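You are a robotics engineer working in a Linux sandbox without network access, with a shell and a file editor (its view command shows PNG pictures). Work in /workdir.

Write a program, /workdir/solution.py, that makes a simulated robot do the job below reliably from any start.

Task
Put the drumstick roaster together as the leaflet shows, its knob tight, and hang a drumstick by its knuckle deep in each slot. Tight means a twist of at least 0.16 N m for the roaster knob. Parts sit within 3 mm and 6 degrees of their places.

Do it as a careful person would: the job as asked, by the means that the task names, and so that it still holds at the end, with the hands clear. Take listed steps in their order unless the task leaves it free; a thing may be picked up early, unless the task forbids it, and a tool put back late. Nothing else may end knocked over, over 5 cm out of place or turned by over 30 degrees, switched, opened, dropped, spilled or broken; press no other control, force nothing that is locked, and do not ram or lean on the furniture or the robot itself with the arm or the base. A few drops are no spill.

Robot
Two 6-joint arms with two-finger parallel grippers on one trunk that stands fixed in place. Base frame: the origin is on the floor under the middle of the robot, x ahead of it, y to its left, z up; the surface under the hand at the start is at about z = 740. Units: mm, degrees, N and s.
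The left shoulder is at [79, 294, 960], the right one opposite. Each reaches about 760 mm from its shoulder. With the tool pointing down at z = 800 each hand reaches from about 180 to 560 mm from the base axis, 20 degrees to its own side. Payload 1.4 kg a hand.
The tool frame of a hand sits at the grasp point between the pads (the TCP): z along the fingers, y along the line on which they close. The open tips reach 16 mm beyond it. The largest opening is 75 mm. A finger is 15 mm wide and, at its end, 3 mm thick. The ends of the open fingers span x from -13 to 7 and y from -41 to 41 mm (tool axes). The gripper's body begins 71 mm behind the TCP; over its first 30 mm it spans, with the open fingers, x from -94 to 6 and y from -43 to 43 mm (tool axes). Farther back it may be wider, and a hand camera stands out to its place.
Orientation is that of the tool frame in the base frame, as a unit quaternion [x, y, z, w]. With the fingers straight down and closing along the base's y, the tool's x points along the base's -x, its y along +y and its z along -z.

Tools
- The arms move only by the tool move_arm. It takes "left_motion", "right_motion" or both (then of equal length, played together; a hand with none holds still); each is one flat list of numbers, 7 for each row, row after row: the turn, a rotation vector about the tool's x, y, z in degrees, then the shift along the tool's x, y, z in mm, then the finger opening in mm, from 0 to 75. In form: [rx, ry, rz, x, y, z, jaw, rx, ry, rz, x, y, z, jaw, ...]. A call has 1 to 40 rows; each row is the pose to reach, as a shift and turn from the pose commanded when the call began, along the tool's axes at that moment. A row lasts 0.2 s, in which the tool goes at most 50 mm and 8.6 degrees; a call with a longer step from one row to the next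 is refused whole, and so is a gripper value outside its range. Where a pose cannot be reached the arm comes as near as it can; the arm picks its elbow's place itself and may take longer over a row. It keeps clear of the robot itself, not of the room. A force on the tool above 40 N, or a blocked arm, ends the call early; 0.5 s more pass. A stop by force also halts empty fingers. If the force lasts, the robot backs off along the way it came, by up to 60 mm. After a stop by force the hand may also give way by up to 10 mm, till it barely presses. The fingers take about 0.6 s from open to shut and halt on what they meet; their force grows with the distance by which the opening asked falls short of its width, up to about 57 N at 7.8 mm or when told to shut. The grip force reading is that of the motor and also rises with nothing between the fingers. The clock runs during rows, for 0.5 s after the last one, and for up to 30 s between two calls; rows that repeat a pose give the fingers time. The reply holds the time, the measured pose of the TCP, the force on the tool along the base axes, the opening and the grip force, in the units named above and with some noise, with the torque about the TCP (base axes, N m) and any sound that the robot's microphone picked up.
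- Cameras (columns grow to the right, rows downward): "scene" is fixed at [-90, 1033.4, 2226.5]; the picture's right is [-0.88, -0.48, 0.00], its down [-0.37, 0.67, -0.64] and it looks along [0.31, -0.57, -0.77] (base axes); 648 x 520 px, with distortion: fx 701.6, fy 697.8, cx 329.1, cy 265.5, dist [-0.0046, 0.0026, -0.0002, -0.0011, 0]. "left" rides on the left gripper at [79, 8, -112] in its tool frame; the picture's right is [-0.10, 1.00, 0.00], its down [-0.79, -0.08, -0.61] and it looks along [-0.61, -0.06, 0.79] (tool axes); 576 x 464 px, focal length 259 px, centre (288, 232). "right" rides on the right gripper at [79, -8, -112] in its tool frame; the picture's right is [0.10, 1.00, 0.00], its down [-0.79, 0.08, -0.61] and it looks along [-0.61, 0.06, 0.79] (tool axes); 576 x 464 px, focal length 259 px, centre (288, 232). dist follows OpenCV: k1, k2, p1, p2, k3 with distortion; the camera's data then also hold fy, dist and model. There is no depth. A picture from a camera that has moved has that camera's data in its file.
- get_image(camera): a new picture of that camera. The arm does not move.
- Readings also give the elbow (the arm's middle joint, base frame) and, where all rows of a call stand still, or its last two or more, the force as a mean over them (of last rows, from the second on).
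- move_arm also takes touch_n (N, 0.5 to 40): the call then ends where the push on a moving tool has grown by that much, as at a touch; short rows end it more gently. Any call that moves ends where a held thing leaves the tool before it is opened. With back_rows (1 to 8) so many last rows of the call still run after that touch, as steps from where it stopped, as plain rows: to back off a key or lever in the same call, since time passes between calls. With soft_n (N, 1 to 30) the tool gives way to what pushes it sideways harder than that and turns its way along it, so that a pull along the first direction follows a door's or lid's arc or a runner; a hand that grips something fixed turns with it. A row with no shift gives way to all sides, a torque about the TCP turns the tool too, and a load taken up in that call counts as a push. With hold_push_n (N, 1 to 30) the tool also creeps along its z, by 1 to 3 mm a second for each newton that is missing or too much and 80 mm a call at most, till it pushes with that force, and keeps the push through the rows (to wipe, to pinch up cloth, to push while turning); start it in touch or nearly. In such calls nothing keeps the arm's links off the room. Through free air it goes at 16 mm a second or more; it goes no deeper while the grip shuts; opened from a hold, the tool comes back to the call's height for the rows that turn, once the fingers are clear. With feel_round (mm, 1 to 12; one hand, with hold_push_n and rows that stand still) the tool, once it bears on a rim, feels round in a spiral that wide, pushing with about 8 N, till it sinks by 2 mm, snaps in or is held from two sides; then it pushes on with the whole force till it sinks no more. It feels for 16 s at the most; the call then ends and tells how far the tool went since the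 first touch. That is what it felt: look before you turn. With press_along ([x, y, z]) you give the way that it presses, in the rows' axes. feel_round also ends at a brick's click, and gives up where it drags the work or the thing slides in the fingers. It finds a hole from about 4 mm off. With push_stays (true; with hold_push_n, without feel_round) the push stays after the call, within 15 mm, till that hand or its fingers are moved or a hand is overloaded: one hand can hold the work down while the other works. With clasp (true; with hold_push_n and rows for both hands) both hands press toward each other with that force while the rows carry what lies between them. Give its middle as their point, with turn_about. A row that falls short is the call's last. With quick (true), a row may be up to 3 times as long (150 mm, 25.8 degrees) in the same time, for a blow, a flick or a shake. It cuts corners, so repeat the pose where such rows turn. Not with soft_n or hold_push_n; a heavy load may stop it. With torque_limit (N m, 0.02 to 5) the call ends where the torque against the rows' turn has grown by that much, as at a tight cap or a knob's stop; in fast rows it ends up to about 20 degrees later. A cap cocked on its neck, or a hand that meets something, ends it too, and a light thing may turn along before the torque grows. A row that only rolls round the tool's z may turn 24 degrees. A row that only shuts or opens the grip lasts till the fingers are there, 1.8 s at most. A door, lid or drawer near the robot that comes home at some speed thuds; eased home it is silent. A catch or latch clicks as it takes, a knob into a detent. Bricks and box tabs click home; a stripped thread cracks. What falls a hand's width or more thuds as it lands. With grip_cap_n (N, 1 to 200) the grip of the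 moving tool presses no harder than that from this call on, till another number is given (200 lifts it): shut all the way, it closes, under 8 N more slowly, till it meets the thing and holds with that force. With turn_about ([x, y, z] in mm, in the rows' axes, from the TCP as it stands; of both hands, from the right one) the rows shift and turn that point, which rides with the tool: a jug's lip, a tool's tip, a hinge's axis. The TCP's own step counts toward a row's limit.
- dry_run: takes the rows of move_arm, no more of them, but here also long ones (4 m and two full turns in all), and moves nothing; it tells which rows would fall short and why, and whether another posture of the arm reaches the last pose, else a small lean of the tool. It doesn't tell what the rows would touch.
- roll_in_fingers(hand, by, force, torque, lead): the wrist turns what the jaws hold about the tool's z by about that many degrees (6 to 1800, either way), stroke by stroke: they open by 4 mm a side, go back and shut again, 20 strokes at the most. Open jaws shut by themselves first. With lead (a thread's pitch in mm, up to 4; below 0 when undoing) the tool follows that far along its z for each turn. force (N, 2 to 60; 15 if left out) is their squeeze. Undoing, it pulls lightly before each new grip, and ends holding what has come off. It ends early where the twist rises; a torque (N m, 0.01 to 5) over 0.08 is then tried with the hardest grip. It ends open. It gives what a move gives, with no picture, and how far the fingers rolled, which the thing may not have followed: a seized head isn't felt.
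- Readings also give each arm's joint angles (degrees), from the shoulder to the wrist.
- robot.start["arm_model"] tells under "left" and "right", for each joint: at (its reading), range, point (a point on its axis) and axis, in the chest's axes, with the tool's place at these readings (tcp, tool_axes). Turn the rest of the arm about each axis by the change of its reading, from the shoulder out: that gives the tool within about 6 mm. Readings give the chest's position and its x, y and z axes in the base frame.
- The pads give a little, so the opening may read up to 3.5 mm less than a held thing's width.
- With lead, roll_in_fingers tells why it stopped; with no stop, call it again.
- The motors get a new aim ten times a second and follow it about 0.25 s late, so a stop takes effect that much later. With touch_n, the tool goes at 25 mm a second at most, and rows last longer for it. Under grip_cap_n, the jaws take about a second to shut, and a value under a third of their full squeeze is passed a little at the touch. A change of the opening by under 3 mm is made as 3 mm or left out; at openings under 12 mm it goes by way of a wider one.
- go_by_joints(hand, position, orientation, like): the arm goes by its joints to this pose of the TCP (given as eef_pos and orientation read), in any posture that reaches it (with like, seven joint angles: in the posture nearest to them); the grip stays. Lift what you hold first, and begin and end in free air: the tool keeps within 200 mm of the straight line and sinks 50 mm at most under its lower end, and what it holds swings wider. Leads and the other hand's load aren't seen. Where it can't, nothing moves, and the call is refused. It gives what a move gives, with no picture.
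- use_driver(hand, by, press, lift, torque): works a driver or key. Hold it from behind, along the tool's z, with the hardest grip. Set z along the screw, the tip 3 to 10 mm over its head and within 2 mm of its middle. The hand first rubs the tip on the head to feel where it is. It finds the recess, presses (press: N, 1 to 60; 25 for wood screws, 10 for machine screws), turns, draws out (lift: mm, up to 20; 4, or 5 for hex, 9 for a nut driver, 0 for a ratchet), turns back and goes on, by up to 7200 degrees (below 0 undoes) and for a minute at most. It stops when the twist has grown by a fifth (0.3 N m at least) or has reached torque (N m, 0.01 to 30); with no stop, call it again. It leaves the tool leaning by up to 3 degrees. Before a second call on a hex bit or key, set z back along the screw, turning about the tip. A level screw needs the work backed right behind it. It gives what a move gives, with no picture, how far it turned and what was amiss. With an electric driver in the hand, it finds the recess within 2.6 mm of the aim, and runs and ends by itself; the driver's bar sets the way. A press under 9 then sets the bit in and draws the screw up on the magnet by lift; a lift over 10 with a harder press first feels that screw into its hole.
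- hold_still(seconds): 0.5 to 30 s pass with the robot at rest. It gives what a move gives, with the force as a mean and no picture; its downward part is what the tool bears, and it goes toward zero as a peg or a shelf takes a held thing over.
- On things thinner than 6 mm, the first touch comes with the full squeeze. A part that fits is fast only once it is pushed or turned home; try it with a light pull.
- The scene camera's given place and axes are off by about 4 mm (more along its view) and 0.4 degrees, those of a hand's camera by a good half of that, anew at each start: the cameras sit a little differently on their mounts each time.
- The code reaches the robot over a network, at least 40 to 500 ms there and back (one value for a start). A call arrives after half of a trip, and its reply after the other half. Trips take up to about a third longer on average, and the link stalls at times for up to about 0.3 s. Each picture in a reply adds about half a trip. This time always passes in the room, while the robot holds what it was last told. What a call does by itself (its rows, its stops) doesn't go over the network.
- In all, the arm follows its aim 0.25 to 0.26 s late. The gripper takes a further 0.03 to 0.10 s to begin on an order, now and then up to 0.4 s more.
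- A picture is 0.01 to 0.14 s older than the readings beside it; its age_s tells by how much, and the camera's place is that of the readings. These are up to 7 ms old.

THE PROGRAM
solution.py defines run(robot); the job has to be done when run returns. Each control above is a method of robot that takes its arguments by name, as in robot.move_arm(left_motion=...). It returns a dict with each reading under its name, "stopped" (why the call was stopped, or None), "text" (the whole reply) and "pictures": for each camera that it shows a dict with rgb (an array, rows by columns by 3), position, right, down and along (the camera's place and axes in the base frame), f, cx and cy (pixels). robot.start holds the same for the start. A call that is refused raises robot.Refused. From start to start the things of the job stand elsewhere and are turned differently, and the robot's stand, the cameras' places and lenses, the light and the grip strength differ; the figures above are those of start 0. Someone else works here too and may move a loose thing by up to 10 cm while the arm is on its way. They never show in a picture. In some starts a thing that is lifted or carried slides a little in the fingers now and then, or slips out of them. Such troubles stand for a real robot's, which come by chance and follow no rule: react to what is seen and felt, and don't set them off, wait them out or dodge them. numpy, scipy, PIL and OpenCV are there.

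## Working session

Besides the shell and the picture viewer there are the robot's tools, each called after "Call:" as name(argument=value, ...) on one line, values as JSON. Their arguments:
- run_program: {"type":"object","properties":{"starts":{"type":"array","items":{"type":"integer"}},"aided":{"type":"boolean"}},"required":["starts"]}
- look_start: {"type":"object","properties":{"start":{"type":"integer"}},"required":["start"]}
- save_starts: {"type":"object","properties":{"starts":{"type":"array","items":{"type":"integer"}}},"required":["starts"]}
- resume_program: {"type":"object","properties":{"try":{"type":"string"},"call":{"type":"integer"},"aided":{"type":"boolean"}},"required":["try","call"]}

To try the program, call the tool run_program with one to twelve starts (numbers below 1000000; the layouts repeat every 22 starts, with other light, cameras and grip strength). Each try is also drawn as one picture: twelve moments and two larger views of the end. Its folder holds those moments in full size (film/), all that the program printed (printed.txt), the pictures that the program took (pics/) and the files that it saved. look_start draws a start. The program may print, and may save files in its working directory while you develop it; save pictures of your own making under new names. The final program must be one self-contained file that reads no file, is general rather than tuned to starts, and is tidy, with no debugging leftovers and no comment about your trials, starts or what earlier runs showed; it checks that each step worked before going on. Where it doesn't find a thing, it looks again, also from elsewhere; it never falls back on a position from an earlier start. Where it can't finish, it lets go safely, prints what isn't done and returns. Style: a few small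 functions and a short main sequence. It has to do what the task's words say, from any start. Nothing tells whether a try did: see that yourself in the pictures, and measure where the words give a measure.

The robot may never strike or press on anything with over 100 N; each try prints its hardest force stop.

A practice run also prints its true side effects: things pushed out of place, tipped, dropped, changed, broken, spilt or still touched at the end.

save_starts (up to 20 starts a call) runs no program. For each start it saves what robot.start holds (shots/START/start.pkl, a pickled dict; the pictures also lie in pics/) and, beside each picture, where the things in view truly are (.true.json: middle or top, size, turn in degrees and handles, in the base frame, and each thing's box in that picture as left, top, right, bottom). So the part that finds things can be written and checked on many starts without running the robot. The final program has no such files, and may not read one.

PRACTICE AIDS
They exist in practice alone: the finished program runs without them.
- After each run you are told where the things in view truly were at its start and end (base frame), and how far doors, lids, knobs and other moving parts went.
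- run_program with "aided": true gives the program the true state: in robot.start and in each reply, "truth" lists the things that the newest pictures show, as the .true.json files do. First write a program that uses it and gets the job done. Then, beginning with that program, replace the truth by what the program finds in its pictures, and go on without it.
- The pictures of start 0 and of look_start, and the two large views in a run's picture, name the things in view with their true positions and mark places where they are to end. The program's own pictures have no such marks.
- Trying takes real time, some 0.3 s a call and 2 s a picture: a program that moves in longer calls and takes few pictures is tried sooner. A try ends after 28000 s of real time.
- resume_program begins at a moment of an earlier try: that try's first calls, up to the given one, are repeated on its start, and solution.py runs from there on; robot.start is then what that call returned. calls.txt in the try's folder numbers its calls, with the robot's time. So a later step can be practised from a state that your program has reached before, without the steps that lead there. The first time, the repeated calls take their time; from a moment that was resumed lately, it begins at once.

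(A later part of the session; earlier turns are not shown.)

```bash
cd /workdir; cat src/g_arm.py src/h_cell.py src/k_handle.py
```

```text
# ---------------------------------------------------------------- an arm

OPEN = 75
FRICTION = np.array([0.2, 0.8, 0.6, 0.42, 0.32, 0.27])   # by how much a joint must be overcommanded to start it
DROOP = np.array([0, -0.08, -0.22, 0.08, 0.08, 0])
SOFTNESS = np.array([0.7, 0.7, 0.7, 5, 5, 5])            # how far it yields to each N m


class Arm:
    """Moves an arm to true poses, making up for its errors and for the friction in its joints."""

    def __init__(self, robot, side):
        self.robot, self.side, self.chain = robot, side, Chain(robot.start, side)
        self.outward = np.sign(self.chain.base[1])
        self.command, self.opening = read_pose(robot.start, side), OPEN
        self.droop, self.drag = DROOP, np.zeros(6)
        self.held, self.hold, self.load = None, None, 0
        self.note(robot.start)

    @property
    def angles(self):
        return self.read + self.chain.bend(self.read, self.load) - np.eye(6)[0] * SWING_PLAY * self.drag

    @property
    def tool(self):
        return self.chain.forward(self.angles)[0]

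    @property
    def hand(self):
        return Body(gripper(self.width), self.tool)

    def note(self, reply):
        self.read = self.chain.from_read(read_pose(reply, self.side))
        self.width, self.force = reply[self.side + "_grip_width"], np.array(reply[self.side + "_wrist_force"])
        self.torque = np.array(reply[self.side + "_torque"])
        if self.held:
            self.held.pose = self.tool @ self.hold

    def send(self, commands, **options):
        """Play commanded poses, one to a row, or to more rows where the step is too long."""
        pairs = list(zip([self.command, *commands], commands))
        counts = [int(max(norm(difference(*pair).reshape(2, 3), axis=1) / (49, 8.4))) + 1 for pair in pairs]
        commands = np.vstack([between(*pair, np.arange(1, count + 1) / count) for pair, count in zip(pairs, counts)])
        for first in range(0, len(commands), 40):
            steps = inverse(self.command) @ commands[first:first + 40]
            rows = np.c_[turn_vector(steps), steps[:, :3, 3], np.full(len(steps), self.opening)]
            reply = self.robot.move_arm(**{self.side + "_motion": rows.round(4).ravel().tolist()}, **options)
            self.note(reply)
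            if reply["stopped"] or "out of reach" in reply["text"]:
                log('STOP', reply["stopped"], [l for l in reply["text"].split("\n") if "out of reach" in l])
                self.anchor(bool(reply["stopped"]))
                raise Trouble(f"the {self.side} arm was stopped: {reply['stopped'] or 'out of reach'}")
            self.command = commands[first:first + 40][-1]

    def anchor(self, done):
        """Make the pose that the arm has the commanded one, after a call that ended somewhere on its way."""
        self.command = self.chain.as_read(self.read)
        if not done:
            with contextlib.suppress(self.robot.Refused):
                self.note(self.robot.go_by_joints(hand=self.side, position=self.command[:3, 3].tolist(),
                                                  orientation=Rotation.from_matrix(self.command[:3, :3]).as_quat().tolist()))

    def command_for(self, angles):
        """The joint angles to command, friction aside, for these true ones."""
        carried = self.chain.error_terms(angles, self.load)[1] - self.chain.error_terms(angles, 0)[1] if self.load else 0
        return angles - self.chain.bend(angles - self.chain.errors[:6], self.load) + self.droop - SOFTNESS * carried

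    def play(self, path, **options):
        """Go through true joint angles, one set to a row."""
        commands, last = [], self.angles
        for angles in path:
            self.drag = np.where(abs(angles - last) > 0.015, np.sign(angles - last), self.drag)
            last = np.where(abs(angles - last) > 0.015, angles, last)
            commands.append(self.command_for(angles) + (0.6 * FRICTION + np.eye(6)[0] * SWING_PLAY) * self.drag)
        self.send(self.chain.as_read(np.clip(commands + commands[-1:], *LIMITS.T)), **options)

    def shiver(self, path, sizes, **options):
        """Go through true joint angles with a shiver of these sizes, which frees the joints of their friction."""
        shiver = np.outer(sizes * (-1.0) ** np.arange(len(sizes)), FRICTION * (1, 1, -1, 1, 1, 1))
        commands = np.array([self.command_for(angles) for angles in path]) + shiver
        self.drag = np.zeros(6)
        self.send(self.chain.as_read(np.clip(commands, *LIMITS.T)), **options)

    def follow(self, corners, pace=30, **options):
        """Go by way of these joint angles, at `pace` mm a row, easing in and out."""
        corners = np.vstack([self.angles, corners])
        fine = np.vstack([np.linspace(a, b, 12, endpoint=False) for a, b in zip(corners, corners[1:])] + [corners[-1]])
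        tools = self.chain.forward(fine)[0]
        turns = norm(turn_vector(inverse(tools[:-1]) @ tools[1:]), axis=1)
        way = np.r_[0, np.cumsum(np.maximum(norm(np.diff(tools[:, :3, 3], axis=0), axis=1) / pace, turns / min(6, pace / 2)) + 1e-6)]
        count = int(way[-1] + min(way[-1], 2)) + 1
        steps = np.minimum(np.minimum(np.arange(count, 0, -1), np.arange(1, count + 1)), 3)
        marks = np.cumsum(steps) / steps.sum() * way[-1]
        self.play(np.array([np.interp(marks, way, column) for column in fine.T]).T, **options)

    def solve(self, tools):
        angles = self.chain.solve(tools)
        if np.min(joint_room(angles - self.chain.errors[:6])) < 0.5:
            raise Trouble(f"a pose is beyond the {self.side} arm's reach")
        return angles

    def slide(self, *tools, pace=12, **options):
        """Go through these poses of the tool in straight lines."""
        stops = [self.tool, *tools]
        self.follow(self.solve(np.vstack([between(a, b, np.arange(1, 7) / 6) for a, b in zip(stops, stops[1:])])), pace, **options)

    def settle(self, tool, size=4, within=(1, 2), tries=3):
        """Go to a pose nearby, till the tool is within so much of it sideways and in height."""
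        angles, sizes = self.solve(tool), np.r_[np.geomspace(size, 1, int(2.3 * size)), 0]
        if norm(difference(self.tool, tool)) > 7:
            self.slide(tool)
        for _ in range(tries):
            self.shiver([angles] * len(sizes), sizes)
            gap = difference(self.tool, tool)
            if norm(gap[:2]) < within[0] and abs(gap[2]) < within[1]:
                break
            self.droop = self.droop + 0.75 * (angles - self.angles)

    def grip(self, opening, force=200):
        self.opening = opening
        self.send(self.command[None], grip_cap_n=force)

    def look(self):
        picture = self.robot.get_image(camera=self.side)["pictures"][self.side]
        self.read = self.chain.from_read(picture_pose(picture) @ inverse(self.chain.mount))
        if self.held:
            self.held.pose = self.tool @ self.hold
        return View(picture, self.chain, self.read, self.drag[0], self.width, self.load)

    def balls(self, angles, opening=None, coarse=False):
        """Centres and radii of balls that outline the arm, for each set of joint angles."""
        tools, joints, axes = self.chain.forward(angles)
        hand = COARSE_HAND if coarse else hand_balls(self.width if opening is None else opening)
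        links = np.concatenate([np.linspace(joints[:, k], joints[:, k + 1], 6, axis=1) for k in (1, 2, 3)]
                               + [joints[:, 4:5] + 45 * axes[:, 4:5]], 1)[:, 3:]
        return np.concatenate([apply(tools, hand[:, :3]), links], 1), np.r_[hand[:, 3], np.full(links.shape[1], 42)]


# ---------------------------------------------------------------- the work place

def gaps_to(bodies, centres, radii, most=40, table=True):
    """The least gap between the balls and the bodies or the table, for each set of centres."""
    gaps = np.minimum(centres[..., 2] - TABLE * table - radii, most)
    radii = np.broadcast_to(radii, gaps.shape)
    for body in bodies:
        near = ((centres - body.middle) ** 2).sum(-1) < (body.shape.reach + most + radii) ** 2
        if near.any():
            gaps[near] = np.minimum(gaps[near], body.distance(centres[near]) - radii[near])
    return gaps.min(-1)


def shortened(way, clear):
    """The corners of a way after its first, without those that can be cut."""
    if len(way) < 2:
        return way[:0]
    skip = next(k for k in range(len(way) - 1, 0, -1) if k == 1 or clear(way[0], way[k]))
    return np.vstack([way[skip], shortened(way[skip:], clear)])


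class Cell:
    """The two arms and what is known of the things around them."""

    def __init__(self, robot):
        self.arms = self.left, self.right = Arm(robot, "left"), Arm(robot, "right")
        self.things, self.built, self.tight = [], [], False
        self.scan, self.surveys = None, 0

    def other(self, arm):
        return self.left if arm is self.right else self.right

    def all(self, shape):
        return [thing for thing in self.things if thing.shape is shape]

    def missing(self, shape):
        return max((SLOTS if shape is DRUMSTICK else 1) - len(self.all(shape)), 0)

    def the(self, shape):
        if not self.all(shape):
            raise Trouble(f"the {shape.name} is nowhere to be seen")
        return self.all(shape)[0]

    def scenery(self, *but):
        return [thing for thing in self.things if thing not in but]

    def room(self, arm, angles, opening=None, but=()):
        """How far the arm stays from the things, for each set of joint angles."""
        return np.concatenate([gaps_to(self.scenery(*but) + [TRUNK], *arm.balls(some, opening))
                               for some in np.array_split(angles, len(angles) // 1500 + 1)])

    def apart(self, arm, angles, others=()):
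        """How far the arm stays from the other one, as that stands and at these joint angles of its own."""
        other = self.other(arm)
        (centres, radii), (balls, widths) = arm.balls(angles, coarse=True), other.balls(np.array([other.angles, *others]), coarse=True)
        return np.min([(norm(centres[:, :, None] - b, axis=-1) - radii[:, None] - widths).min((1, 2)) for b in balls], axis=0) - 15

    def clearance(self, arm, angles):
        """How far the arm, with what it carries, stays from the things and the other arm."""
        gaps, other = [self.room(arm, angles, but=[arm.held]), self.apart(arm, angles)], self.other(arm)
        if arm.held:
            skin = apply(arm.chain.forward(angles)[0] @ arm.hold, arm.held.shape.skin)
            gaps.append(gaps_to(self.scenery(arm.held) + [TRUNK, other.hand], skin, 0))
        return np.min(gaps, axis=0)

    def route(self, arm, goal, margin=18):
        """Joint angles to go by, so as to reach the goal clear of everything."""
        ends = np.array([arm.angles, goal])
        end_tools, end_gaps = arm.chain.forward(ends)[0], self.clearance(arm, ends)

        def clear(first, second):
            angles = np.linspace(first, second, int(abs(second - first).max() / 1.5) + 2)
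            gone = norm(arm.chain.forward(angles)[0][:, None, :3, 3] - end_tools[:, :3, 3], axis=-1)
            return np.all(self.clearance(arm, angles) >= np.minimum(margin, (end_gaps - 1 + 0.15 * gone).min(1)))

        if clear(*ends):
            return ends[1:]
        for count, stray in ((300, 0), (800, 4), (1600, 10)):
            shares = DICE.choice([0, 1, 0.25, 0.5, 0.75], count, p=[0.3, 0.3, 0.1, 0.2, 0.1])[:, None]
            tools = arm.chain.forward(ends[0] + shares * (ends[1] - ends[0]))[0]
            shifts = (DICE.normal(size=(count, 3)) * (60, 60, 50) + (-25, 0, 70)) * DICE.uniform(0.3, 1.8 + stray / 10, (count, 1))
            nodes = arm.chain.solve(moved(tools, shifts)) + stray * DICE.normal(size=(count, 6)) * DICE.uniform(size=(count, 1))
            nodes = nodes[joint_room(nodes - arm.chain.errors[:6]) > 3]
            nodes = np.vstack([ends, nodes[self.clearance(arm, nodes) > margin + 3]])
            costs, checked = cdist(*[nodes * (1.5, 1.5, 1.5, 0.7, 0.5, 0.4)] * 2) ** 2 + 50, set()
            for _ in range(count // 8):
                before, order = dijkstra(costs, indices=0, return_predecessors=True)[1], [1]
                while before[order[0]] >= 0:
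                    order.insert(0, before[order[0]])
                if order[0] != 0:
                    break
                for a, b in zip(order, order[1:]):
                    if (a, b) not in checked and not clear(nodes[a], nodes[b]):
                        costs[a, b] = costs[b, a] = 0
                        break
                    checked.add((a, b))
                else:
                    return shortened(nodes[order], clear)
        raise Trouble(f"there is no clear way for the {arm.side} arm")

    def go(self, arm, tool, pace=30):
        """Bring the tool to a pose; the other arm makes way if need be."""
        goal, other = arm.solve(tool), self.other(arm)
        if not other.held and self.apart(arm, np.linspace(arm.angles, goal, 10)[1:]).min() < 15:
            other.follow(self.route(other, other.solve(parked(other))))
        arm.follow(self.route(arm, goal), pace)


def station(arm, swing, radius, height, pitch, yaw=0, roll=0):
    """A pose of the tool about the arm's shoulder; angles count outward."""
    swing, yaw, roll = arm.outward * np.array([swing, yaw, roll])
    return pose(arm.chain.base * (1, 1, 0) + radius * level(swing) + (TABLE + height) * UP, aim(pitch, swing + yaw, roll))


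def parked(arm):
    return station(arm, 40, 300, 260, 20)


# ---------------------------------------------------------------- looking closely, picking up, putting down

GENTLE = 18   # the grip's force on meat
SLIPS = [(slid, 0) for slid in range(6, 50, 7)] + [(slid, sign * swung) for swung in range(12, 91, 13) for sign in (1, -1) for slid in (0, 8)]


def viewpoint(cell, arm, point, across=(0, 0, 0), others=(), least=190, count=2000):
    """A pose of the tool from which the camera sees the point from nearby, and across the direction given."""
    axes = aim(DICE.uniform(0, 80, count), heading(point - arm.chain.base) + DICE.uniform(-80, 80, count), DICE.uniform(-25, 25, count))
    rays = unit(np.c_[DICE.uniform(-0.3, 0.3, count), DICE.uniform(-0.55, -0.15, count), np.ones(count)])
    seen = apply(arm.chain.mount, rays * DICE.uniform(least, least + 240, (count, 1)))
    tools = np.vstack([[arm.tool], pose(point - (axes @ seen[..., None])[..., 0], axes)])
    angles, cameras = arm.chain.solve(tools), tools @ arm.chain.mount
    rays, sight = unit(apply(inverse(cameras), point[None])[:, 0]), cameras[:, :3, 3] - point
    costs = norm(sight, axis=1) / 150 + 3 / np.maximum(joint_room(angles), 0.01) + abs(unit(sight)[:, 2] - 0.45)
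    costs += 2 * abs(unit(sight[:, :2]) @ unit(np.array(across[:2]))) + 10 * (rays @ unit(np.array([0, -0.35, 1])) < 0.93)
    costs[0] += 10 * (norm(sight[0]) < 0.8 * least) - 0.6
    for first in range(0, (costs < 10).sum(), 100):
        some = np.argsort(costs)[:(costs < 10).sum()][first:first + 100]
        for index in some[np.minimum(cell.apart(arm, angles[some], others), cell.clearance(arm, angles[some])) > 25]:
            if in_sight(point[None] + 25 * unit(sight[index]), point + sight[index], cell.things + [cell.other(arm).hand])[0]:
                return tools[index]
    return None


def watch(cell, arm, point, *args, **options):
    """Bring the arm's camera to where it sees the point; the other arm makes way if it is free to."""
    tool, other = viewpoint(cell, arm, point, *args, **options), cell.other(arm)
    if tool is None and not other.held:
        cell.go(other, parked(other))
        tool = viewpoint(cell, arm, point, *args, **options)
    if tool is None:
        raise Trouble(f"the {arm.side} camera can't get a view")
    if norm(difference(arm.tool, tool)) > 1:
        cell.go(arm, tool)


@contextlib.contextmanager
def way_back(arm):
    """If the steps within fail, the arm goes back to where it began them."""
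    start = arm.tool
    try:
        yield
    except Trouble:
        with contextlib.suppress(Trouble):
            arm.slide(start)
        raise


def slips(arm):
    """Poses that the held thing has if it has slid down between the fingers, or swung about them."""
    if not arm.held:
        return []
    closing, pad = arm.tool[:3, 1], apply(arm.tool, PAD * UP)
    return [moved(about(pad, turn(swung * closing)) @ arm.held.pose, slid * (closing * closing[2] - UP))
            for slid, swung in SLIPS if not swung or arm.held.shape in (POST, DRUMSTICK)]


def feel_hold(cell, arm):
    """Find out from the hand's camera how the held thing sits in the fingers."""
    view = arm.look()
    view.spread = VIEW_SPREAD / 20
    locate(cell, arm.held, [view], (2, 2.5, 2, 5 if arm.held.shape is POST else 2), others=slips(arm))
    arm.hold = inverse(arm.tool) @ arm.held.pose


def take_hold(cell, arm, body, tool, force, width):
    """Look at the body from afar and from near by, and grip it where it has this width."""
    grip, loose = inverse(body.pose) @ tool, 0.5 if tilt(body.pose) < 3 and body.shape is not DRUMSTICK else 2
    spread = 3, 1.5, loose, 2 if GRIPS[body.shape][0] < 24 and tilt(body.pose) < 45 else 0.1
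    arm.grip(OPEN)
    watch(cell, arm, apply(tool, PAD * UP))
    views = [arm.look()]
    locate(cell, body, views, spread, least=0.3)
    cell.go(arm, body.pose @ grip @ pose(-BACK * UP))
    views.append(arm.look())
    views[0].spread, views[1].spread = 2 * VIEW_SPREAD, VIEW_SPREAD / 20
    locate(cell, body, views, spread)
    arm.grip(min(ajar(body.shape), width + 22))
    with way_back(arm):
        arm.settle(body.pose @ grip @ pose(-30 * UP), within=(2, 3))
        close_on(arm, body, body.pose @ grip, force, width)


def close_on(arm, body, tool, force, width):
    """Move in the last bit and shut the fingers on the body, which has this width there."""
    arm.settle(tool, size=2.4, within=(2, 2), tries=2)
    opening = arm.opening
    arm.grip(0, force)
    log('gripped', arm.width, _R.last[arm.side + '_gripper_force'], difference(tool, arm.tool))
    if not width - 4.5 < arm.width < width + (8 if body.shape is POST else 2.5):
        arm.grip(opening)
        raise Trouble(f"the fingers didn't close well on the {body.shape.name}")
    closing, pad, axis = tool[:3, 1], apply(tool, PAD * UP), body.pose[:3, 2]
    if body.shape is POST:    # it has rolled onto its faces, or else is caught across its corners
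        body.pose = body.pose @ pose(axes=spin(wrap(heading(closing @ body.pose[:3, :3]) - 45 * (arm.width > 18), 90)))
    squared = turn(unit(np.cross(closing, axis)) * np.arcsin(axis @ closing) / RAD)
    centred = closing * (difference(tool, arm.tool)[:3] @ closing)
    arm.held, arm.hold = body, inverse(arm.tool) @ moved(about(pad, squared) @ body.pose, centred)


def fetch(cell, body, there, rise=40):
    """Pick the body up with a grip that will do for its goal; gives the arm that holds it."""
    arm, tool, stopover = plan(cell, body, there)
    take_hold(cell, arm, body, tool, GENTLE if body.shape is DRUMSTICK else 200, GRIPS[body.shape][1])
    arm.load = body.shape.mass
    arm.slide(moved(arm.tool, rise * UP), pace=8)
    if body.shape is not DRUMSTICK:
        feel_hold(cell, arm)
    if stopover is not None:
        put_down(cell, arm, stopover)
        raise Trouble(f"the {body.shape.name} had to be put down, to be gripped anew")
    return arm


def release(arm):
    """Let the held thing's weight off the arm, open the hand and draw it back."""
    here, arm.load, arm.droop = arm.angles, 0, DROOP
    arm.shiver([here] * 4, np.array([2, 2, 1.5, 0]))
    arm.held = None
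    arm.grip(min(arm.width + 17, OPEN))
    arm.slide(arm.tool @ pose(-BACK * UP))


def put_down(cell, arm, poses, drops=(0,)):
    """Put the held thing down in the handiest of these poses."""
    if arm.held.shape is POST and arm.width > 18:
        poses = moved(poses, 3 * UP) @ pose(axes=spin(45))
    goal = best_way(cell, arm, poses, 55, drops)
    cell.go(arm, moved(goal, 45 * UP) @ inverse(arm.hold))
    with contextlib.suppress(Trouble):
        feel_hold(cell, arm)
    with contextlib.suppress(Trouble):
        arm.slide(goal @ inverse(arm.hold), pace=5, touch_n=15)
    log('put down', difference(goal, arm.held.pose))
    release(arm)


def let_go(cell, arm):
    """Free the hand; what it still holds is put down on a free spot."""
    arm.note(arm.robot.hold_still(seconds=1))
    log('let go', arm.side, arm.width, arm.opening, arm.held and arm.held.shape.name)
    if arm.held and arm.width < 5:
        cell.things, arm.held = cell.scenery(arm.held), None
    if arm.held and arm.held is not cell.other(arm).held:
        by_its_top = arm.held.shape in (POST, DRUMSTICK) and arm.hold[2, 2] < -0.5
        put_down(cell, arm, stopovers(cell, arm.held, aslant=by_its_top, count=25), DROPS)
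    elif arm.opening == 0:
        release(arm)
```

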